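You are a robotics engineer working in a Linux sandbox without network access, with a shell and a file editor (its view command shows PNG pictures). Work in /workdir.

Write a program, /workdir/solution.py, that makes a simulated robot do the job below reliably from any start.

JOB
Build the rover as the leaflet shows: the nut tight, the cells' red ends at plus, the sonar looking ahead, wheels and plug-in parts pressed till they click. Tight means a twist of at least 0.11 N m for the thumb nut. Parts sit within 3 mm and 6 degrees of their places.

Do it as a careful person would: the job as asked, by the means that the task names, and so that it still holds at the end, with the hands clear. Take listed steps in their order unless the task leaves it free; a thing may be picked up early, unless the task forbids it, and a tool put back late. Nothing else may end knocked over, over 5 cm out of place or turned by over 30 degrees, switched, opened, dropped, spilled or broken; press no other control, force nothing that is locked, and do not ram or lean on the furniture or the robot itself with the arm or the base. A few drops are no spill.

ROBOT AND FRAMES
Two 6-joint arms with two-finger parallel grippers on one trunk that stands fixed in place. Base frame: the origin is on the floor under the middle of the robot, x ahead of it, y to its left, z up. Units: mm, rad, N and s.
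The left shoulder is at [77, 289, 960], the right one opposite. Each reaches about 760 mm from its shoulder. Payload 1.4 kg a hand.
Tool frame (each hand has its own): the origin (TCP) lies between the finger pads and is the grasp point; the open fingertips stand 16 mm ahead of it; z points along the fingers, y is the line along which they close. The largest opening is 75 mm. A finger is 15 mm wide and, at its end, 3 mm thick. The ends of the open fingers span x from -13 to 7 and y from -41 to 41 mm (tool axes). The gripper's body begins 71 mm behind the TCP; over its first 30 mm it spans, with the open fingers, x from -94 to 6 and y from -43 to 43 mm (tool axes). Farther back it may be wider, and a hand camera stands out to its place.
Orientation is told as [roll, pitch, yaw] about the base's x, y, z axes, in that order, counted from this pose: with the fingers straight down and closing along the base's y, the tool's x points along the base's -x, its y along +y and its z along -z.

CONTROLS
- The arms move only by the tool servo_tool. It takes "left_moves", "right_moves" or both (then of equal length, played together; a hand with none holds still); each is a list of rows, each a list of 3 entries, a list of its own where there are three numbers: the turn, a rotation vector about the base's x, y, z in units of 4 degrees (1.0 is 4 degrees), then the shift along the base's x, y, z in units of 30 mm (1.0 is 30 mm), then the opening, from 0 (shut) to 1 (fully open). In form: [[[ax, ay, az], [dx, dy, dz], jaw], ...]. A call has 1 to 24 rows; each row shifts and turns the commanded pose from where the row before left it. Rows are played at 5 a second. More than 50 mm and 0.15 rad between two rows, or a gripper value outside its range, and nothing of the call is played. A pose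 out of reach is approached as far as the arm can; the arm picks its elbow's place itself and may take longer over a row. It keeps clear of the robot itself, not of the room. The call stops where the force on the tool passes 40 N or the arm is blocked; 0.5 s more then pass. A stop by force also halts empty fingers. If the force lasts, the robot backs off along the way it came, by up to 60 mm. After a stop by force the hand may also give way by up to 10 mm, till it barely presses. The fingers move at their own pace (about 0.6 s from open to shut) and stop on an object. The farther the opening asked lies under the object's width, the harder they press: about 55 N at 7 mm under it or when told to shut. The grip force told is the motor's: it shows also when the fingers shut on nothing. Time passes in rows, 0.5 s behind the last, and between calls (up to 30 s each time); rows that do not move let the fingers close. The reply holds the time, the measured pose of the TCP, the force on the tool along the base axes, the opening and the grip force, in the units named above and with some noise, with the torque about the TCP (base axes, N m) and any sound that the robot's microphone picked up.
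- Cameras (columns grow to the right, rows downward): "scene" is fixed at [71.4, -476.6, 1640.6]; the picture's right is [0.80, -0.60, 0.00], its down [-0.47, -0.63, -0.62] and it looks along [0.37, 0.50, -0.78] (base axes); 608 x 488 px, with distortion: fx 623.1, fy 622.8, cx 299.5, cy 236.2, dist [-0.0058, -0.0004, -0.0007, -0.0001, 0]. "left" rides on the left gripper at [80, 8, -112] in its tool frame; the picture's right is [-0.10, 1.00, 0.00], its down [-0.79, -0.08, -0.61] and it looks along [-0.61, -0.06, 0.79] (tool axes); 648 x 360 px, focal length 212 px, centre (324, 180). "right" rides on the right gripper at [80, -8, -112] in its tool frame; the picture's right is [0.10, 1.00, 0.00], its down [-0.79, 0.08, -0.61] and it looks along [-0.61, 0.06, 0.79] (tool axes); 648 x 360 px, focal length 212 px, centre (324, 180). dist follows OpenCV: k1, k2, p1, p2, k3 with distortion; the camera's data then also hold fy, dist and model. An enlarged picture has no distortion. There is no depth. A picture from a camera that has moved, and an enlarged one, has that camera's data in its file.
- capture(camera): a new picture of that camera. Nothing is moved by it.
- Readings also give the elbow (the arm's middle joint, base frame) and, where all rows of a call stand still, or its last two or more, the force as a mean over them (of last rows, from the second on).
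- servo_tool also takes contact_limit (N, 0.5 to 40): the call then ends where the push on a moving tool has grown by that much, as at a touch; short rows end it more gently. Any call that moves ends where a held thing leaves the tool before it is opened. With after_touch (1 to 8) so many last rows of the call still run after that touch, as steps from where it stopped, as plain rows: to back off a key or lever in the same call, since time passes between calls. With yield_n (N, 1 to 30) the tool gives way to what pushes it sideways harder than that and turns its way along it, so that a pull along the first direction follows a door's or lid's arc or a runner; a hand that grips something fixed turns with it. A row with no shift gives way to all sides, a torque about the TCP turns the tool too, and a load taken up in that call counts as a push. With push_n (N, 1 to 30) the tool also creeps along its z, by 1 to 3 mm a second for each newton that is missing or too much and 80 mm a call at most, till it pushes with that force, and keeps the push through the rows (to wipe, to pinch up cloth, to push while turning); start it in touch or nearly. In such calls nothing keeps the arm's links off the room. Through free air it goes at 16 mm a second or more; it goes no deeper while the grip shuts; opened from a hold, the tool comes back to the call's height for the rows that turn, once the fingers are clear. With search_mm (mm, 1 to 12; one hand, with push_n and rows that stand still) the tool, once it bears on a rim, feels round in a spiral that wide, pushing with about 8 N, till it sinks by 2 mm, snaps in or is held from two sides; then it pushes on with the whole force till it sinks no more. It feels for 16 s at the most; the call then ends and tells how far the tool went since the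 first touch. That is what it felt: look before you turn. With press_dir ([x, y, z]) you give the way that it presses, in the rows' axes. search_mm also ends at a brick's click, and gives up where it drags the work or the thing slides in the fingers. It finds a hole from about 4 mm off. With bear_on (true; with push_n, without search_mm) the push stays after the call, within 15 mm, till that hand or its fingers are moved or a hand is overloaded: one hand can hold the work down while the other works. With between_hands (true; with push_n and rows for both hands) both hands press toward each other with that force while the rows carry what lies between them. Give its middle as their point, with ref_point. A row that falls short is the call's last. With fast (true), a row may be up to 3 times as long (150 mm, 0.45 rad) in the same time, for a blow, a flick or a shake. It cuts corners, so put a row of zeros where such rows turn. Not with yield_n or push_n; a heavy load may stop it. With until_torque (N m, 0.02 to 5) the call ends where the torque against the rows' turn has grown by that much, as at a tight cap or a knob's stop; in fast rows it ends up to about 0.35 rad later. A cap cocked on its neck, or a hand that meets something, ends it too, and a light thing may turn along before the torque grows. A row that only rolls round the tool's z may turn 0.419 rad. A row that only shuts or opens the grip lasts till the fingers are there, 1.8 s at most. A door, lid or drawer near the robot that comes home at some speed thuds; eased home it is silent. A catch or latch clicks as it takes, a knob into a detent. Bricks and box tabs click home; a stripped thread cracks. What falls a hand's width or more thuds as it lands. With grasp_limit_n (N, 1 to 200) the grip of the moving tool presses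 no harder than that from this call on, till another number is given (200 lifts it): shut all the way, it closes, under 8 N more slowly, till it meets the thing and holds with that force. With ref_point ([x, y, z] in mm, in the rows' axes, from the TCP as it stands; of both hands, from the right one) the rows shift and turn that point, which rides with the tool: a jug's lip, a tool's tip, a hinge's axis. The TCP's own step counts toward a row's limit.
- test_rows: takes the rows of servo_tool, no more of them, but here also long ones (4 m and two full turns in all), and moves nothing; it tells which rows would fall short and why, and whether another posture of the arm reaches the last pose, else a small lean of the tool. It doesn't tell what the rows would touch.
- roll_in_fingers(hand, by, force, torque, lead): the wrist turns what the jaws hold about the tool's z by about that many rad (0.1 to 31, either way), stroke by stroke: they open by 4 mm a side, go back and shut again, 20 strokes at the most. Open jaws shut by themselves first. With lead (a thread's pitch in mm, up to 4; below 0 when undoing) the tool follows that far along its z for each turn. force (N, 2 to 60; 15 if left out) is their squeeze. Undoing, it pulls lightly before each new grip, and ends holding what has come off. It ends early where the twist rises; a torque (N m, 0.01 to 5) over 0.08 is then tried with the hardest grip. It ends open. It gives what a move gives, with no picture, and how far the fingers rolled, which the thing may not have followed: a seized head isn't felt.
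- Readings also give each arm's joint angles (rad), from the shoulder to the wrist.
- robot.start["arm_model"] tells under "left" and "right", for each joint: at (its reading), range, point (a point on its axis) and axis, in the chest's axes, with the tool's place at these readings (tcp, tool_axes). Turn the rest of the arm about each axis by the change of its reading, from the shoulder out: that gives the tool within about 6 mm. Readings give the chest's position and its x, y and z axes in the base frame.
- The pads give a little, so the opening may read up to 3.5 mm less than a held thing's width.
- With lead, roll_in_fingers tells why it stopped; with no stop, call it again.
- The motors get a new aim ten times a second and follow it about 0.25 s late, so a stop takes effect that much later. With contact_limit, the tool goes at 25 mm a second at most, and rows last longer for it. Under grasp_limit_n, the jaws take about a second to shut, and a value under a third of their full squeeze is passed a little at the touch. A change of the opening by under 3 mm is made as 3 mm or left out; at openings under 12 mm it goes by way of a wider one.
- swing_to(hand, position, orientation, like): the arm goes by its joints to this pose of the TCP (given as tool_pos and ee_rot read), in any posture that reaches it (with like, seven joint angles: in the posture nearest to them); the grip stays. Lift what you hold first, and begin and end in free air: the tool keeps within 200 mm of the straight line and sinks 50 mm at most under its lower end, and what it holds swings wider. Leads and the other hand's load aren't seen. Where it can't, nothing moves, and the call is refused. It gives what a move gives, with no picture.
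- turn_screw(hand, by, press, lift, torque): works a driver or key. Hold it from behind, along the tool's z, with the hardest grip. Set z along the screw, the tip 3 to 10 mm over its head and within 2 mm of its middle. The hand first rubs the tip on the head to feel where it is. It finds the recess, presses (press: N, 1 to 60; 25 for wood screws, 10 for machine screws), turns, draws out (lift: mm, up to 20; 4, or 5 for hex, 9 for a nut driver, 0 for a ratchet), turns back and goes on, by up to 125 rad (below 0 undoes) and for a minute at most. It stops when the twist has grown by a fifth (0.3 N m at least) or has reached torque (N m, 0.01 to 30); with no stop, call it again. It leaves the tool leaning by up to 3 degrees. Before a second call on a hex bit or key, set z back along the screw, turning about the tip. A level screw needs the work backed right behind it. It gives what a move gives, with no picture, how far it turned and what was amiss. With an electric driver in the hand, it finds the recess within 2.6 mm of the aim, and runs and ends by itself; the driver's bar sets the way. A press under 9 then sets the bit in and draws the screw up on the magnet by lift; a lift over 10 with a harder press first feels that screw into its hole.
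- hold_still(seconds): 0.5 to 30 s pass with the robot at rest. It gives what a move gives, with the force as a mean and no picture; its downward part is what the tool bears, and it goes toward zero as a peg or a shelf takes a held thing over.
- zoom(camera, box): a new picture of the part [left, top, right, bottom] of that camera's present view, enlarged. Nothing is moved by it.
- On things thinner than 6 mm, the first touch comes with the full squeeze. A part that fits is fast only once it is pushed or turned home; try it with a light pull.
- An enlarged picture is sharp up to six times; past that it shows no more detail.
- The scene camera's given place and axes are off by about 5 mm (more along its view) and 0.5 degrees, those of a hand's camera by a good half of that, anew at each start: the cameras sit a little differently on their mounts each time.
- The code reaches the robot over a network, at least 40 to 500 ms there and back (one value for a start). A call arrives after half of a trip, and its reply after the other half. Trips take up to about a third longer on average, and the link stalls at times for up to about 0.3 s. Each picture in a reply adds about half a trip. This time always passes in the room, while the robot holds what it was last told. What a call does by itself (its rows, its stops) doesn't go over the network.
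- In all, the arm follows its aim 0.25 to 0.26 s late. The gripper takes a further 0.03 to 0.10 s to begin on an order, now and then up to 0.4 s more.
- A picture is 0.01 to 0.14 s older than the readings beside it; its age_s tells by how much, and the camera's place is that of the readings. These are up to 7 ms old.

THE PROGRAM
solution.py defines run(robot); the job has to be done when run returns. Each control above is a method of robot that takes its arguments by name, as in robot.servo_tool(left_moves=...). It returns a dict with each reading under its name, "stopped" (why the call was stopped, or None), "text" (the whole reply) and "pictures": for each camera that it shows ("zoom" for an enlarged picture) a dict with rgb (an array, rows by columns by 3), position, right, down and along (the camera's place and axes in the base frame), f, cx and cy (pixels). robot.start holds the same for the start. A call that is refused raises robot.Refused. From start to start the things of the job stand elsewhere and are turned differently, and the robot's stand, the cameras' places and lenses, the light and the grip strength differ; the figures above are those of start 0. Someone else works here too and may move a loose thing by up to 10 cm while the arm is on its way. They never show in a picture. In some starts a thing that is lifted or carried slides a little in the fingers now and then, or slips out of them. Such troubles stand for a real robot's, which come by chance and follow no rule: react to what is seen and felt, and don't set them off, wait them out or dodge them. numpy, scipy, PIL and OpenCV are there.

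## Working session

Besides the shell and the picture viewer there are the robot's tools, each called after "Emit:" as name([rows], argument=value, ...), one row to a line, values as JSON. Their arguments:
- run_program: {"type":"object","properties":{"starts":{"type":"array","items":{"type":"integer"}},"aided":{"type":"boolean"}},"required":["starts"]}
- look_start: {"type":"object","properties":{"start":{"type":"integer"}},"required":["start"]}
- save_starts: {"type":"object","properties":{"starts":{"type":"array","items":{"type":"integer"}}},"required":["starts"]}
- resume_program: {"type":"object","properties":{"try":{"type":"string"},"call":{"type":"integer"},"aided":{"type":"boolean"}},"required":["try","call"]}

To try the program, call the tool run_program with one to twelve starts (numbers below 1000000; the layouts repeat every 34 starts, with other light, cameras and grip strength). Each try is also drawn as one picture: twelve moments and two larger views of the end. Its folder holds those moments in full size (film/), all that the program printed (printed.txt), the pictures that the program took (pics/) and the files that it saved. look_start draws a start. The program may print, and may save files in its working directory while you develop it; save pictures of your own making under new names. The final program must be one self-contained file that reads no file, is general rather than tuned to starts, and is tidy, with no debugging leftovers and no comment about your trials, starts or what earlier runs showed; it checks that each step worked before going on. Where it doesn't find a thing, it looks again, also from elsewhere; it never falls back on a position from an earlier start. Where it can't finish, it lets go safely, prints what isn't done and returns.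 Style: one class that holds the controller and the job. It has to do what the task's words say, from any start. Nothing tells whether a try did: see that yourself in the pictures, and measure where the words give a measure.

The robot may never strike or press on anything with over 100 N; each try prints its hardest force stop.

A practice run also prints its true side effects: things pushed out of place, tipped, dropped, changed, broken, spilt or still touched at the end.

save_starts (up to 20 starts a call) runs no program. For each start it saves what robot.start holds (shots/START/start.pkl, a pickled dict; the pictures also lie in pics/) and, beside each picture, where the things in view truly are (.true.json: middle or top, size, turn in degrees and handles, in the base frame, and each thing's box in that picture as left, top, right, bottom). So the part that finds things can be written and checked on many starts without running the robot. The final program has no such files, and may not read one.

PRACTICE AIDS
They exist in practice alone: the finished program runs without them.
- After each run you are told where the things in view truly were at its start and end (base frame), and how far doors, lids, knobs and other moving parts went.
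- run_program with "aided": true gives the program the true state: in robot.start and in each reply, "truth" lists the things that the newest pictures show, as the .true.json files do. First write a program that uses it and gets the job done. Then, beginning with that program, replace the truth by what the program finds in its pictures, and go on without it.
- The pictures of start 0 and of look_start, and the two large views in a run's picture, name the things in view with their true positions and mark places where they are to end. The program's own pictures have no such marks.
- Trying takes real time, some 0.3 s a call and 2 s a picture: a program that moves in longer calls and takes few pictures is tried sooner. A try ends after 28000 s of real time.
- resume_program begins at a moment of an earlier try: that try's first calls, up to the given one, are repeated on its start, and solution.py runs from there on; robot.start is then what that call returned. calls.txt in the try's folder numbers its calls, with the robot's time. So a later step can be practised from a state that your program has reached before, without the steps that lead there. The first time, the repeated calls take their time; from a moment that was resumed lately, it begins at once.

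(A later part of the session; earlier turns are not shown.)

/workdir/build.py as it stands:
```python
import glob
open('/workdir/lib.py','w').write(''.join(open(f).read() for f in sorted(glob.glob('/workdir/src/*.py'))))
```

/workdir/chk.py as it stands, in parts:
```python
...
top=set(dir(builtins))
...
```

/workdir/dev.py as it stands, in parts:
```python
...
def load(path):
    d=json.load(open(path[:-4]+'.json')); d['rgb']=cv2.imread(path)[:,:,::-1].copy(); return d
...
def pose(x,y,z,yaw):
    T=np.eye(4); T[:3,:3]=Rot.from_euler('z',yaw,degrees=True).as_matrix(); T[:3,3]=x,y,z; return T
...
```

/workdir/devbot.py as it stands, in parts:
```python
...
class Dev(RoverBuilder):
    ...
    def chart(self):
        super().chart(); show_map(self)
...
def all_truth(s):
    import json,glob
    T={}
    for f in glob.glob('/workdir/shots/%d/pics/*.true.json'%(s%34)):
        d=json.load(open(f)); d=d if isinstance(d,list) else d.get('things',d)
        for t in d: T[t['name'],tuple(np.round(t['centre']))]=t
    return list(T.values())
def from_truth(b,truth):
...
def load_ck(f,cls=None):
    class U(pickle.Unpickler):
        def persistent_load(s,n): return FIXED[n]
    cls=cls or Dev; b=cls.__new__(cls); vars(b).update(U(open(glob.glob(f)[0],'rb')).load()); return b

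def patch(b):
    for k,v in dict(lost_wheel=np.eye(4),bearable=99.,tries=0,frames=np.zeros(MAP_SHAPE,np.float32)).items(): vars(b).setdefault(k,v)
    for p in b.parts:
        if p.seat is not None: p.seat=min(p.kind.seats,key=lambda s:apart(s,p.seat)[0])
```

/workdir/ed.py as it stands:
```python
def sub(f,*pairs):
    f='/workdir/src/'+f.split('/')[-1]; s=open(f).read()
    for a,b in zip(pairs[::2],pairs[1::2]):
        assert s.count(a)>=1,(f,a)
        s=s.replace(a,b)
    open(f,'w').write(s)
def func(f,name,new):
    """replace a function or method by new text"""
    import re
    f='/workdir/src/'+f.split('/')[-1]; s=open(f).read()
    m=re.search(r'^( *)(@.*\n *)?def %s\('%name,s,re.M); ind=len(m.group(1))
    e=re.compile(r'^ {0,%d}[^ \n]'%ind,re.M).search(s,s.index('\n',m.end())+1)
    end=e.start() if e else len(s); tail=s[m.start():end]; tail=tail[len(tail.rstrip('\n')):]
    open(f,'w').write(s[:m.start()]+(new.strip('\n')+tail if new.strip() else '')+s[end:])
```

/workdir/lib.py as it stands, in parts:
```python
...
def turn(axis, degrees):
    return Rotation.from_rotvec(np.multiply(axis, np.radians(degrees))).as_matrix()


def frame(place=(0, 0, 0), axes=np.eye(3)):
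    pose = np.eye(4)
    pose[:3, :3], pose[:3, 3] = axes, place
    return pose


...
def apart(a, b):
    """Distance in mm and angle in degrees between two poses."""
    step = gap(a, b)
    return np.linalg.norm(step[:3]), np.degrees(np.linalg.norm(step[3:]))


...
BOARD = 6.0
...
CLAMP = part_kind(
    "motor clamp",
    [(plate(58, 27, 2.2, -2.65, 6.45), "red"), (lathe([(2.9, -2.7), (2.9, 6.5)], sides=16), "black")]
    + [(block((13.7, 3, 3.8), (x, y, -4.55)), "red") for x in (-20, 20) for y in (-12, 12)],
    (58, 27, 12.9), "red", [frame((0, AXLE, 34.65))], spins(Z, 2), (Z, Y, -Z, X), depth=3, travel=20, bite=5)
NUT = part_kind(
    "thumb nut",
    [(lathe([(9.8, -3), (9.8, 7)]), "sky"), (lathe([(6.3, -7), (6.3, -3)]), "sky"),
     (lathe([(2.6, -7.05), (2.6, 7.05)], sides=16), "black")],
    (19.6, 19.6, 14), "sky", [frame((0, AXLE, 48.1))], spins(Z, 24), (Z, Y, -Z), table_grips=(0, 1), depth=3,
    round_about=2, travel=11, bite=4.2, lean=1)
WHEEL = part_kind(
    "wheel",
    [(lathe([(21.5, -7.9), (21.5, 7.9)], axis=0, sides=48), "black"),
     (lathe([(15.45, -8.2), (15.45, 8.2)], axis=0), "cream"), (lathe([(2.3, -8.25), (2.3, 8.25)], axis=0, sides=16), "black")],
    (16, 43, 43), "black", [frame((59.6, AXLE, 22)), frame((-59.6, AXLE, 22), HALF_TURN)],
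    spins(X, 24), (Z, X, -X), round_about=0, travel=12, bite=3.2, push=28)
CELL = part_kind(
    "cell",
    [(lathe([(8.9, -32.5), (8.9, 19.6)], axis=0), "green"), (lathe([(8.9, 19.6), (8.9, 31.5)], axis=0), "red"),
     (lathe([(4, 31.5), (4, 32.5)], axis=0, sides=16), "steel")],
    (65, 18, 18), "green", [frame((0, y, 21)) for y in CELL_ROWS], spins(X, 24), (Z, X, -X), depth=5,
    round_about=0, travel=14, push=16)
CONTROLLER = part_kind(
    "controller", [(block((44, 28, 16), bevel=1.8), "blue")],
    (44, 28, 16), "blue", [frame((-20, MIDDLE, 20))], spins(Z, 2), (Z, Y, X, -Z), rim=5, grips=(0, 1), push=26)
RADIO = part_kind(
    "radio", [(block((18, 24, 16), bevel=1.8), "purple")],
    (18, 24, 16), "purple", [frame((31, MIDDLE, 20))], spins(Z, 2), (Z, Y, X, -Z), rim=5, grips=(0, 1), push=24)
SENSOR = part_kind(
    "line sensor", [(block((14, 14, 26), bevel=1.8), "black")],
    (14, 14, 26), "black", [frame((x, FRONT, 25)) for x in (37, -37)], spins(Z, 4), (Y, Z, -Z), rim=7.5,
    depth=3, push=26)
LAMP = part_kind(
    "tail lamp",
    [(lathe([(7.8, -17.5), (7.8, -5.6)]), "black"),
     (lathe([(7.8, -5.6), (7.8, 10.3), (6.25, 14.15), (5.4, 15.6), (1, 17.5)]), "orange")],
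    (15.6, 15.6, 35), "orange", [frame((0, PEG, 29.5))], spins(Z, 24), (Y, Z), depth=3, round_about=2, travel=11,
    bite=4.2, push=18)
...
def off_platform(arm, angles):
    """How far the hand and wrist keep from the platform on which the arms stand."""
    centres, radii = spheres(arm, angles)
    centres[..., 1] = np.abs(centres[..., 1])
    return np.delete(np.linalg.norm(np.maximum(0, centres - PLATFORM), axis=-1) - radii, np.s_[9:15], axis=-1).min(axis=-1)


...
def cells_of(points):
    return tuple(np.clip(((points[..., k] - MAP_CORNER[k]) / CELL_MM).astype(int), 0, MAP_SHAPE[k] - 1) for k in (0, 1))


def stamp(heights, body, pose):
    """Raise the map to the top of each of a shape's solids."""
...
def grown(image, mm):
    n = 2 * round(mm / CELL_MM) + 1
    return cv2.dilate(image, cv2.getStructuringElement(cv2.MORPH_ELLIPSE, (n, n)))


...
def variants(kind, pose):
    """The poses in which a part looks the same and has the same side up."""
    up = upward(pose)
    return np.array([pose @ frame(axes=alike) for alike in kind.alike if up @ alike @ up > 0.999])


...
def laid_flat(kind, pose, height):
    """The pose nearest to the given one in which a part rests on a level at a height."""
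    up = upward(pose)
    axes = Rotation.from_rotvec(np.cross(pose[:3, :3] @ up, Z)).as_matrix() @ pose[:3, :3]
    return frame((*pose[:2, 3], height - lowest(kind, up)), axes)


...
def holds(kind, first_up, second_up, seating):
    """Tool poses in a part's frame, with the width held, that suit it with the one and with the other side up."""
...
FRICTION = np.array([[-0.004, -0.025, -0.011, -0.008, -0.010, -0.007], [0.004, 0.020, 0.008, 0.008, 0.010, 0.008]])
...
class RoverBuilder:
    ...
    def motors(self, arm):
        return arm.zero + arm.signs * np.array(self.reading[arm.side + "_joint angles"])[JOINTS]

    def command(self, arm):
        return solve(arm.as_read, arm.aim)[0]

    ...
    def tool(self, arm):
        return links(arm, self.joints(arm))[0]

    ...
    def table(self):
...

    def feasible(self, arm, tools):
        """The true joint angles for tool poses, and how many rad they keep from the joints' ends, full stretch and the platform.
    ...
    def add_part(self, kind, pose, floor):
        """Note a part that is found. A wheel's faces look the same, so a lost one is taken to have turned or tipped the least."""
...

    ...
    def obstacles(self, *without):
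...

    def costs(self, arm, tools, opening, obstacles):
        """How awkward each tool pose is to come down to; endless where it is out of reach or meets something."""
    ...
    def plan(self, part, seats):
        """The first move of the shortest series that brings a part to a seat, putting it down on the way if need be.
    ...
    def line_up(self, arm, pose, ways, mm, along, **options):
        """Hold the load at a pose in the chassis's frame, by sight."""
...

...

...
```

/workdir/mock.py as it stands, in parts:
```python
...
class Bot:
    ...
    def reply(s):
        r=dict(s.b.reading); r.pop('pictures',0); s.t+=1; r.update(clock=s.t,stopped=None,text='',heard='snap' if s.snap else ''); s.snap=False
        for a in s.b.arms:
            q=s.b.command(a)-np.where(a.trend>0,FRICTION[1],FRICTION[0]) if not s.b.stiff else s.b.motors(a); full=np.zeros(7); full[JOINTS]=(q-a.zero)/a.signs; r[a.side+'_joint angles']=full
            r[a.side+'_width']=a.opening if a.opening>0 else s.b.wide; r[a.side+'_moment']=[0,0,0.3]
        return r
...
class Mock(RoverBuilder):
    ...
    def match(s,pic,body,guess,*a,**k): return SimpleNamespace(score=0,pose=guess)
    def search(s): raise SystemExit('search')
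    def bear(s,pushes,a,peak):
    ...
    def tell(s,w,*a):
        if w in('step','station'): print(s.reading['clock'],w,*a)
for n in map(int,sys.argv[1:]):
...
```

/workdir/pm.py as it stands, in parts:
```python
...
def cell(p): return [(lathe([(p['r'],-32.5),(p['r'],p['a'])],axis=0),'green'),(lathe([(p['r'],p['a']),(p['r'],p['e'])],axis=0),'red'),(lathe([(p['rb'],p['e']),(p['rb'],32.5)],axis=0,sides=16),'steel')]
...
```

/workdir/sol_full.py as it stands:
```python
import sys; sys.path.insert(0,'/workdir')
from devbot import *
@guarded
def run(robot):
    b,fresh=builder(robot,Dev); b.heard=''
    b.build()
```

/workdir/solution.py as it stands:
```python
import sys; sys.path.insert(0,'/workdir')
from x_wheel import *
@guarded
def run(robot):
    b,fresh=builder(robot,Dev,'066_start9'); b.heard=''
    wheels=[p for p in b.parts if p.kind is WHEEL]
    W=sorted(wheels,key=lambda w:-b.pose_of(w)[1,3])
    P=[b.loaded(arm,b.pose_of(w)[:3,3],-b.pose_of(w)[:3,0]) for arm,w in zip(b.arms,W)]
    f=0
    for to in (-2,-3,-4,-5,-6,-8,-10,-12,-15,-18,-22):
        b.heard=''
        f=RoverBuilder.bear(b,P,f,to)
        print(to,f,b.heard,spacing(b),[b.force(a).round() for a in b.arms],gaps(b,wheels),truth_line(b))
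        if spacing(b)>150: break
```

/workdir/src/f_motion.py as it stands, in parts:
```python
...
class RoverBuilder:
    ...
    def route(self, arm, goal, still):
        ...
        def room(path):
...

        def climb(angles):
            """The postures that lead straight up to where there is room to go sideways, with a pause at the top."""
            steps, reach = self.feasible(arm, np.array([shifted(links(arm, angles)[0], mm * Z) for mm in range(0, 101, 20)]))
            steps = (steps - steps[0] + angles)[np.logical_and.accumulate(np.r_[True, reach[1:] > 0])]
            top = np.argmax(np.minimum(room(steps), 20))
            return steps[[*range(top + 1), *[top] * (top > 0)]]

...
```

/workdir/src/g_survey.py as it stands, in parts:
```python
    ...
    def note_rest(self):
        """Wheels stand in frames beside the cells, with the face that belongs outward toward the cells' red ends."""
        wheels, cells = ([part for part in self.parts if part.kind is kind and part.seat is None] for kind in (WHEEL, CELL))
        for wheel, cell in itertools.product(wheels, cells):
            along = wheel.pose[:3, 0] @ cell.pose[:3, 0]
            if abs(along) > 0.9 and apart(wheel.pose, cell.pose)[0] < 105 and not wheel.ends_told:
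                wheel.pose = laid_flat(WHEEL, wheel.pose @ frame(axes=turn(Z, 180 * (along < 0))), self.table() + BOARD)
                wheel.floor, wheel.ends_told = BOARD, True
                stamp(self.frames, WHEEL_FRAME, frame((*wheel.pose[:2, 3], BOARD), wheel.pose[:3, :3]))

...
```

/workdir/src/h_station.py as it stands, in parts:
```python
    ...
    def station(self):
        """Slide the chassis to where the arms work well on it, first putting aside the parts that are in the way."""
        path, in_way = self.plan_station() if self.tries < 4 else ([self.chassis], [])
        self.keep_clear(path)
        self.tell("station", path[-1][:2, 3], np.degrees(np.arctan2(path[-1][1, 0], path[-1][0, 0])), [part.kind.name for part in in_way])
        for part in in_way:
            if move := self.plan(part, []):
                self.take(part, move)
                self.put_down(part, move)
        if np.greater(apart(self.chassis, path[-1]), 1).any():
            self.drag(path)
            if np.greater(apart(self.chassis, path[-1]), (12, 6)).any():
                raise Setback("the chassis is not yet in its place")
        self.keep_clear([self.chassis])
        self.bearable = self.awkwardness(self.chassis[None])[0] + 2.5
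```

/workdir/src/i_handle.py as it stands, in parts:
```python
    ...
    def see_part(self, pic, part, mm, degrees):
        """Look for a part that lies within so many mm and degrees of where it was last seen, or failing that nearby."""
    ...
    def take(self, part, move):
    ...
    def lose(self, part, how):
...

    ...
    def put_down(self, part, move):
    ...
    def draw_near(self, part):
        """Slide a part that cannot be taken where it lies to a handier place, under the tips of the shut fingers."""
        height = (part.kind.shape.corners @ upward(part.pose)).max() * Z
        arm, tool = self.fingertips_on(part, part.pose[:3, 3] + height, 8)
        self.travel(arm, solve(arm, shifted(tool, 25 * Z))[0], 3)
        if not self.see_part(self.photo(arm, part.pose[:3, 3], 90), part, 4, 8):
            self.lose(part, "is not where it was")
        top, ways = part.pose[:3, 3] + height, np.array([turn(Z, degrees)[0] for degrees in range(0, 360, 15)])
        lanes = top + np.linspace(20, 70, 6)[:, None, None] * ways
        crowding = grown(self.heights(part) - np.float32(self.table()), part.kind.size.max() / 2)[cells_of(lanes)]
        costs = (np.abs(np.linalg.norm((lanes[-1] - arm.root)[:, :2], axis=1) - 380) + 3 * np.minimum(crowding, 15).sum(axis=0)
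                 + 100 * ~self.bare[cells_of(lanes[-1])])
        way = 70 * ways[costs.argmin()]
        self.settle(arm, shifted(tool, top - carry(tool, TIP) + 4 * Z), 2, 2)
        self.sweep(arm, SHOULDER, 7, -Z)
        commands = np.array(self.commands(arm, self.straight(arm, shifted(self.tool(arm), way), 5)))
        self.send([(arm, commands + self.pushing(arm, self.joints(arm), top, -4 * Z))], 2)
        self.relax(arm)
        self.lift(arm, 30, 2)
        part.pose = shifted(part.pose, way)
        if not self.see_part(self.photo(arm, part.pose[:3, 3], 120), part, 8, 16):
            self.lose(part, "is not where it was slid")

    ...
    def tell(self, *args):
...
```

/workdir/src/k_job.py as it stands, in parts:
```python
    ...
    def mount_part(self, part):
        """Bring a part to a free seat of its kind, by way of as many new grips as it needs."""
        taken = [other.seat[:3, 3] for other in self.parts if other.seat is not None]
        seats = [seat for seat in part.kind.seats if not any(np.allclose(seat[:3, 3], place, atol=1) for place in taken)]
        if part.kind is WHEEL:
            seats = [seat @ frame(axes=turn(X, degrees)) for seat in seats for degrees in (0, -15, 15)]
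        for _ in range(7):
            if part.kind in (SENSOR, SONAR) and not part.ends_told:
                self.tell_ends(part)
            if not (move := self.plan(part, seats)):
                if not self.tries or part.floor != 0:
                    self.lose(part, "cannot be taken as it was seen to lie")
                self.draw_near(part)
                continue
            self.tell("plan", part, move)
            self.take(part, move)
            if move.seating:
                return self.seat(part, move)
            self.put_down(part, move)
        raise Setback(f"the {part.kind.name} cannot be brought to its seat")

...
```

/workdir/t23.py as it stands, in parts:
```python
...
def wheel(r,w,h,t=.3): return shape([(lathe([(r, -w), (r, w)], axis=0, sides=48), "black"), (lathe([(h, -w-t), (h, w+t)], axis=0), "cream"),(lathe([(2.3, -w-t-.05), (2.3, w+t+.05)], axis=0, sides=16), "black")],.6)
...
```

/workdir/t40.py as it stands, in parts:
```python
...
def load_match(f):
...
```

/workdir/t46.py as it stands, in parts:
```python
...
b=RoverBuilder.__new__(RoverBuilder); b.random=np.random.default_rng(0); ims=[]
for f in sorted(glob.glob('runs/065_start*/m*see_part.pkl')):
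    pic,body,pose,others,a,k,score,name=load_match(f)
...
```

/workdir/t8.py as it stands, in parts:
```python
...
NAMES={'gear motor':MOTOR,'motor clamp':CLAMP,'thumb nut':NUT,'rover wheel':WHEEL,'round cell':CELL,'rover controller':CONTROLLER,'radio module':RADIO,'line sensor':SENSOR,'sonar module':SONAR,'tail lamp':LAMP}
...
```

```bash
cd /workdir; cat > /tmp/e.py <<'E'
from ed import *
sub('f_motion.py','top = np.argmax(np.minimum(room(steps), 20))','top = int(np.argmax(np.minimum(room(steps), 20)))')
E
PYTHONPATH=. python3 /tmp/e.py && python3 build.py; export OMP_NUM_THREADS=1; (timeout 500 python3 mock.py 1 > tmp/a.txt 2>&1 & timeout 550 python3 t14.py `seq 12 33` > tmp/b.txt 2>&1; wait); tail -24 tmp/a.txt | tr '\n' ';' | sed 's/step //g'; echo; cat tmp/b.txt; python3 -c "
from devbot import *
for t in all_truth(4): print(t['name'],t['centre'][:2],t['yaw'],end='; ')"
```

```text
93 mount the motor clamp;121 mount the thumb nut;139 tighten the thumb nut;162 mount the wheel;Setback (mount the wheel): the arm does not follow its commands.;210 mount the wheel;Setback (mount the wheel): the arm does not follow its commands.;252 bring the chassis within reach;252 station [380.  80.] -89.99999999999999 [];266 mount the wheel;Setback (mount the wheel): the arm does not follow its commands.;310 mount the wheel;Setback (mount the wheel): the arm does not follow its commands.;352 bring the chassis within reach;352 station [380.  80.] -89.99999999999999 [];366 mount the wheel;Setback (mount the wheel): the arm does not follow its commands.;410 mount the wheel;Setback (mount the wheel): the arm does not follow its commands.;452 bring the chassis within reach;452 station [380.  80.] -89.99999999999999 [];466 mount the wheel;Setback (mount the wheel): the arm does not follow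 its commands.;Not done: mount the wheel, and what follows that in the leaflet.;
12 [380.  80.] -89 -otor -nsor -ller drag l 16/16 tor:r12 [16 36] eel:l<30> [36, 36] dio:r<34> sor:lll sor:rl amp:rl<30> nar:rl12 9s
13 [370. -80.] -89 -nsor -onar -lamp drag r 9/9 tor:l12 amp:l18 nut:lr [16 40] eel:lr eel:lr<31> [37, 37] ell:l<30> ell:l<28> ler:l<33> dio:FAIL(10s) sor:ll sor:rr amp:rlr<30> nar:rr12 22s
14 [339. -85.] -100 drag r 1/1 tor:r12 tor:rr amp:r12 nut:lr [7 56] eel:l<29> eel:lr [34, 37] ell:l<31> ell:l<29> ler:r12 sor:lr sor:lr24 amp:rr<33> nar:FAIL 17s
15 [380.  80.] -89 drag r 3/3 tor:l12 tor:ll amp:FAIL(9s) [16 36] eel:l<30> [36, 36] ler:l24 dio:r<34> sor:rr sor:rl amp:ll<30> nar:rrl12 15s
16 [ 370. -150.] -89 -nsor drag r 5/5 tor:r18 [16 37] eel:lr eel:lr<34> [37, 37] ell:l18<27> ell:l24<26> sor:rrr sor:rr amp:rr<33> nar:rr12 9s
17 [380. -80.] -89 -otor drag r 11/11 tor:r18 tor:r18 nut:lr [16 36] eel:lr eel:lr<30> [36, 36] ell:l<30> ell:l<28> ler:lr sor:rr sor:rlr amp:rr<30> nar:rr12 10s
18 [ 360. -140.] -89 drag r 4/4 tor:r18 amp:lr nut:FAIL(10s) [16 26] eel:lr eel:lr<34> [37, 38] ell:l12<27> ell:l18<26> sor:lr sor:rr amp:rlr<33> nar:rlr18 25s
19 [388.  87.] -89 -onar drag l 1/1 tor:l24 tor:l18 [16 40] eel:l<34> eel:l<30> [35, 35] ler:rl dio:r<33> sor:lll sor:rl amp:rll<30> nar:rrl12 13s
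20 [380.  80.] -89 -otor drag r 19/19 tor:r12 [16 36] eel:ll<30> [36, 36] ler:l18 dio:r<34> sor:ll sor:rll amp:rll<30> nar:rr12<34> 11s
21 [380.  80.] -89 -otor drag r 20/20 tor:r12 nut:ll [16 36] eel:ll<30> [36, 36] ler:r<30> dio:r<34> sor:rll sor:rrl amp:rl<30> nar:rr12<34> 14s
22 [380. -80.] -89 -ller drag l 4/4 tor:l12 amp:l18 nut:lr [16 36] eel:lr eel:lr<30> [36, 36] ell:l<30> ell:l<28> dio:FAIL(9s) sor:rll sor:rrr amp:rrr<30> nar:rrr12 27s
23 [380.  90.] -89 drag l 14/14 tor:r18 nut:ll [16 37] eel:l<31> [36, 36] ler:r<30> dio:rl sor:rl sor:FAIL(9s) amp:rll<30> nar:rr12<33> 18s
24 [380. 170.] -89 drag l 12/12 tor:l12 [16 40] eel:ll eel:ll<34> [36, 36] ler:rl sor:lrl sor:rll amp:rrl<32> nar:ll12 14s
25 [380.  80.] -89 drag l 8/8 tor:r12 [16 36] eel:ll eel:ll<30> [36, 36] ler:r<31> dio:r24<34> sor:rr sor:FAIL(9s) amp:rl<30> nar:rrl12 19s
26 [ 380. -130.] 89 -nsor -lamp drag r 17/17 nut:lr [16 67] eel:lr eel:lr [34, 40] ell:lr ell:lr dio:r<33> sor:lr<33> sor:rrr<31> amp:rrr nar:rrr<31> 21s
27 [380. -80.] -89 drag r 4/4 tor:l12 amp:lr nut:lr [16 36] eel:lr eel:lr<30> [36, 36] ell:l<30> ell:l<28> ler:l<33> sor:rr sor:rlr amp:rr<30> nar:rr12 10s
28 [ 380. -130.] -89 drag r 7/7 tor:l24 amp:r12 nut:lr [16 38] eel:lr eel:lr<32> [36, 36] ell:l12<27> ell:l18<26> sor:rlr sor:rr amp:rr<31> nar:rr12 9s
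29 [ 380. -120.] -89 drag r 3/3 tor:l24 nut:rr [16 38] eel:lr eel:lr<32> [36, 36] ell:l12<28> ell:l18<26> ler:FAIL(10s) dio:FAIL(10s) sor:rlr sor:rlr amp:rlr<31> nar:rr12 33s
30 [ 380. -160.] 89 drag r 10/10 tor:l12 amp:r18 nut:rr [16 43] eel:lr eel:lr [32, 42] ell:l18<26> ell:lr dio:r<34> sor:rrr<33> sor:rr<31> amp:rrr nar:rr<32> 16s
31 [380.  80.] -90 -otor -nsor - nut drag r 40/40 tor:r12 nut:rl [16 36] eel:l<30> [36, 36] ler:r<31> dio:r<34> sor:rr sor:lrl amp:rl<30> nar:ll12 10s
32 [380. -80.] -89 -otor -nsor -ller -onar drag r 13/13 tor:l12 amp:l18 nut:lr [16 36] eel:lr eel:lr<30> [36, 36] ell:l<30> ell:l<28> sor:rll sor:lr amp:rlr<30> nar:rlr12 16s
33 [380.  80.] -89 -otor drag r 23/23 tor:r12 nut:ll [16 36] eel:ll eel:ll<30> [36, 36] ler:r<30> dio:r<34> sor:rr sor:rl amp:rl<30> nar:rrl12 9s
rover chassis [442.0, 56.0] -80.0; gear motor [395.0, 216.0] -97.0; gear motor [485.0, -158.0] -108.0; motor clamp [553.0, 409.0] 150.0; rover wheel [538.0, 265.0] 178.0; round cell [494.0, 226.0] -92.0; line sensor [351.0, -314.0] 153.0; rover wheel [535.0, 185.0] 178.0; round cell [454.0, 228.0] -92.0; line sensor [359.0, -207.0] -180.0; thumb nut [607.0, 40.0] -78.0; rover controller [334.0, 195.0] 126.0; radio module [386.0, -71.0] 101.0; sonar module [401.0, -263.0] -1.0; tail lamp [663.0, -161.0] 172.0; small propeller [355.0, 645.0] -86.0; 
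```

```bash
cd /workdir; export OMP_NUM_THREADS=1; sed -i "s/        if w in('step','station'): print/        if w in('step','station') or (os.environ.get('V') and s.reading['clock']>162 and w in('miss','force','plan')): print/" mock.py; V=1 timeout 100 python3 mock.py 1 2>&1 | sed -n 8,40p | cut -c1-20,1000-1100 | head -3; sed -i "s/: print(s.reading\['clock'\],w,\*a)/: print(s.reading['clock'],w,*(a[1:] if w=='miss' else a if w!='plan' else ()))/" mock.py;  V=1 timeout 100 python3 mock.py 1 2>&1 | sed -n 8,40p | cut -c1-120
python3 - <<'E'
from devbot import *
class R:
    start=pickle.load(open('shots/0/start.pkl','rb'))
for s,k in ((4,LAMP),(13,RADIO),(15,CLAMP),(18,NUT),(22,RADIO),(23,SENSOR),(25,SENSOR),(29,CONTROLLER),(29,RADIO)):
    b=Dev(R); T=all_truth(s); from_truth(b,T)
    print(s,k.name,[(p.pose[:2,3].round(),int(grown(b.ground,30)[cells_of(p.pose[:3,3])])) for p in b.parts if p.kind is k],any(t['name']=='leaflet' for t in T))
E
```

```text
162 step mount the w
176 miss Part(kind=n
       [ -0.  ,  -1.
162 step mount the wheel
176 miss [-9.06  0.01 30.   -0.    0.    0.  ]
177 miss [-0.   -0.01  3.   -0.    0.    0.  ]
178 miss [-0.3  -1.25 -0.91 -0.    0.    0.  ]
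178 miss [-8.57  3.95  2.8  -0.    0.    0.  ]
181 miss [-0.77 -3.3  -3.48 -0.02  0.    0.  ]
182 miss [11.99 -4.27  2.37 -0.03 -0.07  0.04]
183 miss [ 4.92 -1.65  2.39 -0.02 -0.03  0.06]
184 miss [-2.93  1.19  2.57 -0.    0.01  0.07]
185 miss [-12.53   4.38   2.83   0.02   0.07   0.06]
186 miss [-24.66   8.79   3.44   0.05   0.13   0.04]
187 miss [-48.82  17.77   5.11   0.09   0.22   0.03]
188 miss [ 4.57  1.01  7.05  0.1   0.21 -0.1 ]
189 miss [12.52  0.99  7.05  0.1   0.21 -0.1 ]
189 force [0.7 0.4 0.4] [379.61  85.65]
191 miss [ 0.92  6.39 14.85  0.12  0.2  -0.05]
192 miss [-24.43   7.12  17.71   0.13   0.34  -0.11]
193 miss [ 78.48 -30.85  40.69  -0.03  -0.26  -0.13]
Setback (mount the wheel): the arm does not follow its commands.
210 step mount the wheel
210 plan
220 miss [-9.05  0.01 30.    0.    0.    0.  ]
221 miss [ 0.04 -0.02  3.   -0.    0.    0.  ]
222 miss [-0.19 -1.29 -0.9  -0.    0.    0.  ]
222 miss [-8.56  3.94  2.81 -0.    0.    0.  ]
225 miss [-0.57 -3.37 -3.46 -0.02  0.    0.  ]
226 miss [ 8.33 -2.96  2.29 -0.03 -0.05  0.04]
227 miss [ 3.15 -1.02  2.32 -0.02 -0.02  0.06]
228 miss [-2.41  0.99  2.41 -0.01  0.01  0.07]
229 miss [-8.58  3.22  2.55  0.    0.05  0.09]
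230 miss [-15.75   5.55   2.64   0.02   0.09   0.07]
231 miss [-32.63  11.96   3.04   0.05   0.13   0.06]
232 miss [ 4.13 -0.61  5.01  0.06  0.13 -0.04]
4 tail lamp [(array([ 663., -161.]), 210)] False
13 radio [(array([215., -73.]), 0)] False
15 motor clamp [(array([226., 107.]), 0)] False
18 thumb nut [(array([514., -81.]), 90)] False
22 radio [(array([ 598., -263.]), 180)] False
23 line sensor [(array([630., 126.]), 60), (array([ 458., -224.]), 0)] False
25 line sensor [(array([ 434., -140.]), 0), (array([608., -16.]), 90)] False
29 controller [(array([ 559., -186.]), 150)] False
29 radio [(array([541., -48.]), 90)] False
```

```bash
cd /workdir; export OMP_NUM_THREADS=1; python3 - <<'E'
s=open('mock.py').read()
s=s.replace("    def search(s):","    def line_up(s,*a,**k): k['wrist_only']=False; return super().line_up(*a,**k)\n    def search(s):")
s=s.replace("q=s.b.command(a)-np.where(a.trend>0,FRICTION[1],FRICTION[0]) if","q=np.clip(s.b.motors(a),s.b.command(a)-FRICTION[1],s.b.command(a)-FRICTION[0]) if")
open('mock.py','w').write(s)
E
timeout 400 python3 mock.py 1 > tmp/a.txt 2>&1 &
python3 - <<'E'
from devbot import *
class R:
    start=pickle.load(open('shots/0/start.pkl','rb'))
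for s,k in ((13,RADIO),(15,CLAMP)):
    b=Dev(R); T=all_truth(s); from_truth(b,T); p=[p for p in b.parts if p.kind is k][0]; ob=b.obstacles(p)
    print(s,p.pose[:3,3],np.degrees(np.arctan2(p.pose[1,0],p.pose[0,0])),[(q.kind.name,q.pose[:2,3].round()) for q in b.parts if q is not p and apart(q.pose,p.pose)[0]<110],b.chassis[:2,3])
    for arm in b.arms:
        H=holds(k,Z,Z,False); tools=np.array([v@h.pose for h in H for v in variants(k,p.pose)]); ang,room=b.feasible(arm,tools); c=b.costs(arm,tools,k.size[1]+8,ob)
        i=room.argmax(); print(arm.side,len(tools),'best room %.2f'%room[i],ang[i],off_platform(arm,ang[i]),'finite',np.isfinite(c).sum(),(room>0.1).sum())
xs=[]
for s in range(34):
    for t in all_truth(s):
        if t['name'] in NAMES and t['centre'][0]<250: xs.append((s,t['name'][-6:],t['centre'][:2]))
print(xs)
E
wait; tail -24 tmp/a.txt | tr '\n' ';' | sed 's/step //g'
```

```text
13 [215. -73. 748.] -66.99999999999999 [] [383. -10.]
left 152 best room 0.32 [-0.79  1.28  0.97  1.39 -0.86 -0.96] 53.09451722969561 finite 2 12
right 152 best room 0.29 [0.78 1.05 1.23 1.46 0.23 0.31] 48.06540908039581 finite 4 16
15 [226.   107.   745.98] 89.00000000000001 [('controller', array([218.,  21.]))] [388.  70.]
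left 152 best room 0.42 [-0.57  0.95  1.47  1.29 -0.32 -0.46] 60.92316188947993 finite 0 10
right 152 best room 0.14 [0.95 1.38 0.45 1.64 0.43 0.89] 44.31192224863766 finite 0 2
[(13, 'module', [215.0, -73.0]), (15, ' clamp', [226.0, 107.0]), (15, 'roller', [218.0, 21.0]), (16, ' motor', [237.0, -1.0]), (17, ' motor', [238.0, 166.0]), (17, 'roller', [224.0, 16.0]), (18, ' motor', [242.0, 41.0]), (18, 'module', [233.0, -445.0]), (19, ' motor', [231.0, 32.0])]
0.0 bring the chassis within reach;0.0 station [380.  80.] -89.99999999999999 ['motor clamp', 'sonar'];47 mount the gear motor;69 mount the gear motor;90 mount the motor clamp;111 mount the thumb nut;127 tighten the thumb nut;150 mount the wheel;173 mount the wheel;195 press the wheels home;test_rows bear bear;test_rows bear bear;test_rows bear bear;test_rows bear bear;228 mount the cell;255 mount the cell;281 mount the controller;307 mount the radio;332 mount the line sensor;390 mount the line sensor;451 mount the tail lamp;491 mount the sonar;The rover is built.;
```

```bash
cd /workdir; export OMP_NUM_THREADS=1; sed -n 1,94p src/e_arm.py | grep -n "PLATFORM\|def spheres" -A1 | head -12; python3 - <<'E'
from devbot import *
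class R:
    start=pickle.load(open('shots/0/start.pkl','rb'))
for s,k in ((13,RADIO),(15,CLAMP),(15,CONTROLLER)):
    b=Dev(R); T=all_truth(s); from_truth(b,T); p=[p for p in b.parts if p.kind is k][0]; ob=b.obstacles(p)
    for arm in b.arms:
        H=[h for h in holds(k,Z,Z,False) if round(h.tilts[0]) in(0,18,36)]; 
        for h in H:
          for v in variants(k,p.pose)[:1]:
            t=(v@h.pose)[None]; ang,room=b.feasible(arm,t)
            if room[0]>-0.25 and off_platform(arm,ang[0])>5: print(s,k.name,arm.side,'z',t[0,:3,2],'x',t[0,:3,0],ang[0],'room %.2f off %.0f'%(room[0],off_platform(arm,ang[0])),b.costs(arm,t,h.width+8,ob))
E
```

```text
6:PLATFORM = np.array([150.0, 400.0, 893.0])
7-
--
85:def spheres(arm, angles):
86-    """Centres and radii of spheres that cover an arm with its hand."""
13 radio left z [-0.54 -0.23 -0.81] x [ 0.74  0.32 -0.59] [-1.01  0.83  1.38  1.06 -0.63  1.77] room -0.03 off 16 [inf]
13 radio left z [-0.54 -0.23 -0.81] x [-0.74 -0.32  0.59] [-0.85  1.04  1.22  1.12 -0.6  -1.18] room 0.29 off 48 [inf]
13 radio left z [ 0.  0. -1.] x [-0.39  0.92  0.  ] [-1.18  0.91  1.18  1.05 -0.01 -0.01] room -0.13 off 6 [inf]
13 radio left z [-0.12  0.28 -0.95] x [-0.37  0.88  0.31] [-1.18  1.33  0.46  1.68 -0.01 -0.  ] room 0.05 off 25 [inf]
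13 radio right z [-0.54 -0.23 -0.81] x [-0.74 -0.32  0.59] [0.78 1.05 1.23 1.46 0.23 0.31] room 0.29 off 48 [inf]
13 radio right z [ 0.  0. -1.] x [-0.39  0.92  0.  ] [0.83 0.37 2.19 0.59 0.01 2.  ] room -0.13 off 6 [inf]
13 radio right z [-0.12  0.28 -0.95] x [-0.37  0.88  0.31] [0.63 0.4  2.29 0.38 0.31 1.81] room 0.05 off 25 [inf]
13 radio right z [-0.23  0.54 -0.81] x [-0.32  0.74  0.59] [0.45 0.57 2.3  0.24 0.63 1.63] room 0.14 off 34 [inf]
13 radio right z [-0.23  0.54 -0.81] x [ 0.32 -0.74 -0.59] [ 0.74  0.34  2.31  0.27  0.6  -1.16] room -0.13 off 6 [inf]
15 motor clamp left z [-0.31  0.01 -0.95] x [-0.95  0.02  0.31] [-0.64  0.68  1.77  0.96 -0.19 -0.6 ] room -0.09 off 11 [inf]
15 motor clamp left z [-0.59  0.01 -0.81] x [-0.81  0.01  0.59] [-0.57  0.95  1.47  1.29 -0.32 -0.46] room 0.42 off 61 [inf]
15 motor clamp left z [ 0.01  0.59 -0.81] x [0.01 0.81 0.59] [-1.12  0.97  1.41  1.34  0.26  0.4 ] room -0.05 off 15 [inf]
15 motor clamp left z [ 0.01  0.31 -0.95] x [0.02 0.95 0.31] [-1.06  0.69  1.74  0.99  0.15  0.51] room -0.05 off 15 [inf]
15 motor clamp left z [ 0.  0. -1.] x [-0.02 -1.    0.  ] [-0.73  0.29  2.31  0.55 -0.01 -2.29] room -0.23 off 17 [inf]
15 motor clamp left z [ 0.  0. -1.] x [0.02 1.   0.  ] [-0.96  0.45  2.04  0.66 -0.01  0.63] room -0.04 off 16 [inf]
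15 motor clamp left z [-0.01 -0.31 -0.95] x [-0.02 -0.95  0.31] [-0.52  0.3   2.5   0.19 -0.28 -2.1 ] room -0.04 off 18 [inf]
15 motor clamp left z [-0.01 -0.31 -0.95] x [ 0.02  0.95 -0.31] [-0.82  0.28  2.3   0.34 -0.22  0.74] room -0.03 off 16 [inf]
15 motor clamp left z [-0.01 -0.59 -0.81] x [-0.01 -0.81  0.59] [-0.31  0.52  2.58 -0.15 -0.6  -1.92] room -0.02 off 18 [inf]
15 motor clamp left z [-0.01 -0.59 -0.81] x [ 0.01  0.81 -0.59] [-0.64  0.24  2.51  0.01 -0.51  0.85] room -0.02 off 17 [inf]
15 motor clamp right z [-0.31  0.01 -0.95] x [-0.95  0.02  0.31] [1.   1.15 0.8  1.37 0.28 0.99] room -0.09 off 11 [inf]
15 motor clamp right z [-0.59  0.01 -0.81] x [ 0.81 -0.01 -0.59] [ 1.04  1.13  0.81  1.56  0.55 -2.18] room -0.12 off 38 [inf]
15 motor clamp right z [ 0.01  0.59 -0.81] x [-0.01 -0.81 -0.59] [ 1.12  0.63  1.83  0.1   0.26 -0.35] room -0.03 off 16 [inf]
15 motor clamp right z [ 0.01  0.31 -0.95] x [-0.02 -0.95 -0.31] [ 1.17  0.77  1.45  0.64  0.13 -0.36] room -0.03 off 17 [inf]
15 motor clamp right z [ 0.  0. -1.] x [-0.02 -1.    0.  ] [ 1.22  1.04  0.93  1.18  0.01 -0.34] room -0.02 off 17 [inf]
15 controller left z [-0.26  0.16 -0.95] x [-0.82  0.49  0.31] [-0.94  0.9   1.32  1.22 -0.13 -0.38] room -0.11 off 8 [inf]
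15 controller left z [-0.5   0.3  -0.81] x [-0.69  0.42  0.59] [-0.9   1.23  0.86  1.66 -0.22 -0.29] room 0.12 off 51 [inf]
15 controller left z [-0.16 -0.26 -0.95] x [-0.49 -0.82  0.31] [-0.76  0.51  2.08  0.49 -0.32 -1.8 ] room 0.03 off 22 [inf]
15 controller left z [-0.3  -0.5  -0.81] x [-0.42 -0.69  0.59] [-0.61  0.65  2.1   0.35 -0.63 -1.66] room 0.27 off 47 [inf]
15 controller left z [-0.3  -0.5  -0.81] x [ 0.42  0.69 -0.59] [-0.85  0.46  2.09  0.38 -0.6   1.19] room -0.09 off 10 [inf]
15 controller right z [-0.26  0.16 -0.95] x [-0.82  0.49  0.31] [0.85 0.72 1.67 0.82 0.32 1.38] room -0.11 off 8 [inf]
15 controller right z [-0.5   0.3  -0.81] x [-0.69  0.42  0.59] [0.74 0.88 1.55 0.93 0.61 1.21] room 0.32 off 51 [inf]
15 controller right z [-0.5   0.3  -0.81] x [ 0.69 -0.42 -0.59] [ 0.92  0.67  1.67  0.88  0.63 -1.7 ] room -0.03 off 17 [inf]
15 controller right z [-0.16 -0.26 -0.95] x [-0.49 -0.82  0.31] [1.1  1.07 0.98 1.41 0.03 0.06] room 0.03 off 22 [inf]
```

```bash
cd /workdir; export OMP_NUM_THREADS=1; cat > /tmp/e.py <<'E'
from ed import *
sub('k_job.py','''        for _ in range(7):
            if part.kind in (SENSOR''','''        slides = 0
        for _ in range(8):
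            if part.kind in (SENSOR''','''                if not self.tries or part.floor != 0:
                    self.lose(part, "cannot be taken as it was seen to lie")
                self.draw_near(part)
''','''                if (slides := slides + 1) > 2 or part.floor != 0:
                    self.lose(part, "cannot be taken as it was seen to lie")
                self.draw_near(part)
''')
sub('i_handle.py','''        way = 70 * ways[costs.argmin()]
''','''        way = 70 * ways[costs.argmin()]
        self.tell("slide", part.kind.name, arm.side, top.round(), way.round(), tool[:3, 2])
''')
sub('h_station.py','''            if move := self.plan(part, []):
                self.take(part, move)
                self.put_down(part, move)
''','''            if move := self.plan(part, []):
                self.take(part, move)
                self.put_down(part, move)
''')
E
PYTHONPATH=. python3 /tmp/e.py && python3 build.py && python3 chk.py; cat t40.py | head -40; cat > /tmp/t.py <<'E'
from t40 import *
import os
f='runs/065_start1/m0918.0_see_part.pkl'
pic,body,pose,others,a,k,score,name=load_match(f)
b=load_ck('runs/065_start1/ck_*_896.*.pkl'); patch(b); b.reading={'clock':0}; b.scenery=lambda *a:others; os.chdir('tmp')
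p=min((p for p in b.parts if p.kind is WHEEL),key=lambda p:apart(p.pose,pose)[0]); print(p.floor,[q.floor for q in b.parts if q.kind in(WHEEL,CELL)]); p.pose=pose
b.save=False; print(b.see_part(pic,p,1.5,2),p.floor,p.pose[:3,3])
b.chart(); print([(q.floor,q.ends_told,q.pose[:3,0]) for q in b.parts if q.kind in(WHEEL,CELL)])
b.add_part(WHEEL,pose,0.); print(b.parts[-1].pose)
os.chdir('..')
import glob
for f in sorted(glob.glob('runs/065_start*/')):
    fs=sorted(glob.glob(f+'ck_*'),key=lambda x:float(x.split('_')[-1][:-4])); b=load_ck(fs[2]); print(f[-8:],[q.floor for q in b.parts if q.kind in(WHEEL,CELL)],end='; ')
E
PYTHONPATH=. python3 /tmp/t.py
```

```text
unused blobs count
unused tell args
never used RoverBuilder
never used __init__
never used build
from devbot import *
import json,dev,t31
trace=functools.lru_cache(None)(t31.trace)
@functools.lru_cache(None)
def _cams(run):
    b=load_ck('runs/%s/ck_0_*.pkl'%run); T=trace(run)
    return np.array([(links(a.as_read,np.array([r[2][a.side][5] for r in T],float))[0]@a.mount)[:,:3,3] for a in b.arms]),[float(l.split()[1]) for l in open('runs/%s/calls.txt'%run)]
def pic_time(run,call):
    """clock, arm index and trace index of a saved zoom"""
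    d=json.load(open('runs/%s/pics/%03d_zoom.json'%(run,call))); cams,calls=_cams(run); ts=np.array([r[0] for r in trace(run)])
    e=np.linalg.norm(cams-d['position'],axis=2)+0.003*np.abs(ts-calls[min(call,len(calls))-1]); a,k=np.unravel_index(e.argmin(),e.shape); return ts[k],a,k
def zooms(run): return sorted(int(os.path.basename(f).split('_')[0]) for f in glob.glob('runs/%s/pics/*_zoom.png'%run))
def ck_at(run,t):
    cks=sorted(glob.glob('runs/%s/ck_*.pkl'%run),key=lambda f:float(f.split('_')[-1][:-4])); b=load_ck([f for f in cks if float(f.split('_')[-1][:-4])<=t+.01][-1]); patch(b)
    T=min(trace(run),key=lambda r:abs(r[0]-t)); b.reading={'clock':t}; b.tell=lambda *a:None
    for a in b.arms:
        q=T[2][a.side][5]; full=np.zeros(7); full[JOINTS]=(q-a.zero)/a.signs; b.reading[a.side+'_joint angles']=full; b.reading[a.side+'_width']=T[2][a.side][4]
    b.chassis=T[1].astype(float); b.__class__=RoverBuilder; return b
def at_call(run,call):
    """builder at the last checkpoint before a picture, and that picture"""
    t,a,k=pic_time(run,call); b=ck_at(run,t); pic=picture(dev.load('runs/%s/pics/%03d_zoom.png'%(run,call))); arm=b.arms[a]
    pic.arm,pic.motors,pic.trend=arm,b.motors(arm),arm.trend; pic.fingers=finger_shape(round(b.width(arm),1)); b.place_camera(pic)
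    return b,pic
def load_match(f):
    d,name,pose,others,a,k,score=pickle.load(open(f,'rb')); d['rgb']=cv2.imdecode(d['rgb'],1).astype(np.float32); pic=SimpleNamespace(**d)
    sh=lambda n:getattr(FIXED[n],'shape',FIXED[n]) if isinstance(n,str) else finger_shape(round(n,1))
    return pic,sh(name),pose,[(sh(n),p) for n,p in others],a,k,score,nameTraceback (most recent call last):
  File "/tmp/t.py", line 1, in <module>
    from t40 import *
  File "/workdir/t40.py", line 1, in <module>
    from devbot import *
  File "/workdir/devbot.py", line 1, in <module>
    from lib import *
  File "/workdir/lib.py", line 8, in <module>
    import cv2
ModuleNotFoundError: No module named 'cv2'
```

```bash
cd /workdir; export OMP_NUM_THREADS=1; cp /tmp/t.py t48.py; python3 t48.py 2>&1 | tail -20
```

```text
0.0 [np.float64(6.0), np.float64(6.0), np.float64(0.0), np.float64(0.0)]
Traceback (most recent call last):
  File "/workdir/t48.py", line 7, in <module>
    b.save=False; print(b.see_part(pic,p,1.5,2),p.floor,p.pose[:3,3])
                        ~~~~~~~~~~^^^^^^^^^^^^^
  File "/workdir/lib.py", line 1737, in see_part
    seen = sought(part.floor, mm, degrees)
  File "/workdir/lib.py", line 1731, in sought
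    seen = self.match(pic, part.kind.shape, guess, others, (mm, mm, 0.8 if flat else 2),
  File "/workdir/devbot.py", line 24, in match
    d=slim(pic); d.pop('tints',0); d['rgb']=cv2.imencode('.png',d['rgb'])[1]
  File "/workdir/devbot.py", line 5, in slim
    d=dict(vars(pic)); d['rgb']=pic.rgb.astype(np.uint8); d['arm']=pic.arm.side; d.pop('slopes',0); d['fingers']=None; return d
                                                                   ^^^^^^^^^^^^
AttributeError: 'str' object has no attribute 'side'
```

```bash
cd /workdir; export OMP_NUM_THREADS=1; sed -i "s/^b.save=False;/pic.arm=b.arms[0]; b.save=False;/" t48.py; python3 t48.py 2>&1 | tail -20
```

```text
Traceback (most recent call last):
  File "/workdir/t48.py", line 7, in <module>
    pic.arm=b.arms[0]; b.save=False; print(b.see_part(pic,p,1.5,2),p.floor,p.pose[:3,3])
                                           ~~~~~~~~~~^^^^^^^^^^^^^
  File "/workdir/lib.py", line 1737, in see_part
    seen = sought(part.floor, mm, degrees)
  File "/workdir/lib.py", line 1731, in sought
    seen = self.match(pic, part.kind.shape, guess, others, (mm, mm, 0.8 if flat else 2),
  File "/workdir/devbot.py", line 25, in match
    pickle.dump((d,nm(body),pose,[(nm(x),p) for x,p in others],a,k,r.score),open('m%06.1f_%s.pkl'%(self.reading['clock'],who),'wb'))
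                                   ~~^^^
  File "/workdir/devbot.py", line 23, in <lambda>
    nm=lambda x:next((n for n,v in FIXED.items() if getattr(v,'shape',v) is x),None) or self.width(pic.arm)
                                                                                        ~~~~~~~~~~^^^^^^^^^
  File "/workdir/lib.py", line 845, in width
    return self.reading[arm.side + "_width"]
           ~~~~~~~~~~~~^^^^^^^^^^^^^^^^^^^^^
KeyError: 'left_width'
```

```bash
cd /workdir; export OMP_NUM_THREADS=1; sed -i "s/b.reading={'clock':0}/b.reading={'clock':0,'left_width':50}/" t48.py; python3 t48.py 2>&1 | tail -20
```

```text
0.0 [np.float64(6.0), np.float64(6.0), np.float64(0.0), np.float64(0.0)]
True 6.0 [494.32 365.06 772.8 ]
[(np.float64(6.0), False, array([ 0.38, -0.93,  0.01])), (np.float64(6.0), False, array([ 0.38, -0.93,  0.  ])), (6.0, True, array([ 0.39, -0.92, -0.  ])), (6.0, True, array([ 0.38, -0.92, -0.  ]))]
[[  0.41   0.91   0.   495.19]
 [ -0.91   0.41  -0.   363.6 ]
 [ -0.     0.     1.   766.12]
 [  0.     0.     0.     1.  ]]
_start1/ [np.float64(6.0), np.float64(6.0), np.float64(0.0), np.float64(0.0)]; start10/ [np.float64(6.0), np.float64(6.0), np.float64(0.0), np.float64(0.0)]; start11/ [np.float64(6.0), np.float64(6.0), np.float64(0.0), np.float64(0.0)]; start12/ [np.float64(0.0), np.float64(0.0), np.float64(6.0), np.float64(0.0)]; start25/ [np.float64(6.0), np.float64(6.0), np.float64(0.0), np.float64(0.0)]; start29/ [np.float64(6.0), np.float64(6.0), np.float64(0.0), np.float64(6.0)]; _start3/ [np.float64(6.0), np.float64(6.0), np.float64(0.0), np.float64(0.0)]; _start4/ [np.float64(6.0), np.float64(6.0), np.float64(0.0), np.float64(0.0)]; _start6/ [np.float64(0.0), np.float64(6.0), np.float64(6.0), np.float64(0.0)]; _start7/ [np.float64(6.0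), np.float64(6.0), np.float64(0.0), np.float64(0.0)]; _start8/ [np.float64(6.0), np.float64(6.0), np.float64(0.0), np.float64(0.0)]; _start9/ [np.float64(6.0), np.float64(6.0), np.float64(0.0), np.float64(0.0)]; 
```

```bash
cd /workdir; cat > /tmp/e.py <<'E'
from ed import *
sub('g_survey.py','''                wheel.pose = laid_flat(WHEEL, wheel.pose @ frame(axes=turn(Z, 180 * (along < 0))), self.table() + BOARD)
                wheel.floor, wheel.ends_told = BOARD, True
                stamp(''','''                wheel.pose, wheel.ends_told = wheel.pose @ frame(axes=turn(Z, 180 * (along < 0))), True
                for part in [wheel] + [cell for cell in cells if apart(wheel.pose, cell.pose)[0] < 105]:
                    part.pose, part.floor = laid_flat(part.kind, part.pose, self.table() + BOARD), BOARD
                stamp(''')
E
PYTHONPATH=. python3 /tmp/e.py && python3 build.py && OMP_NUM_THREADS=1 python3 t48.py 2>&1 | sed -n 3p; cp sol_full.py solution.py; df -h . | tail -1
```

```text
[(6.0, False, array([ 0.38, -0.93, -0.  ])), (6.0, False, array([ 0.38, -0.93, -0.  ])), (6.0, True, array([ 0.39, -0.92, -0.  ])), (6.0, True, array([ 0.38, -0.92, -0.  ]))]
/dev/vda        252G   11G   71G  13% /
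```

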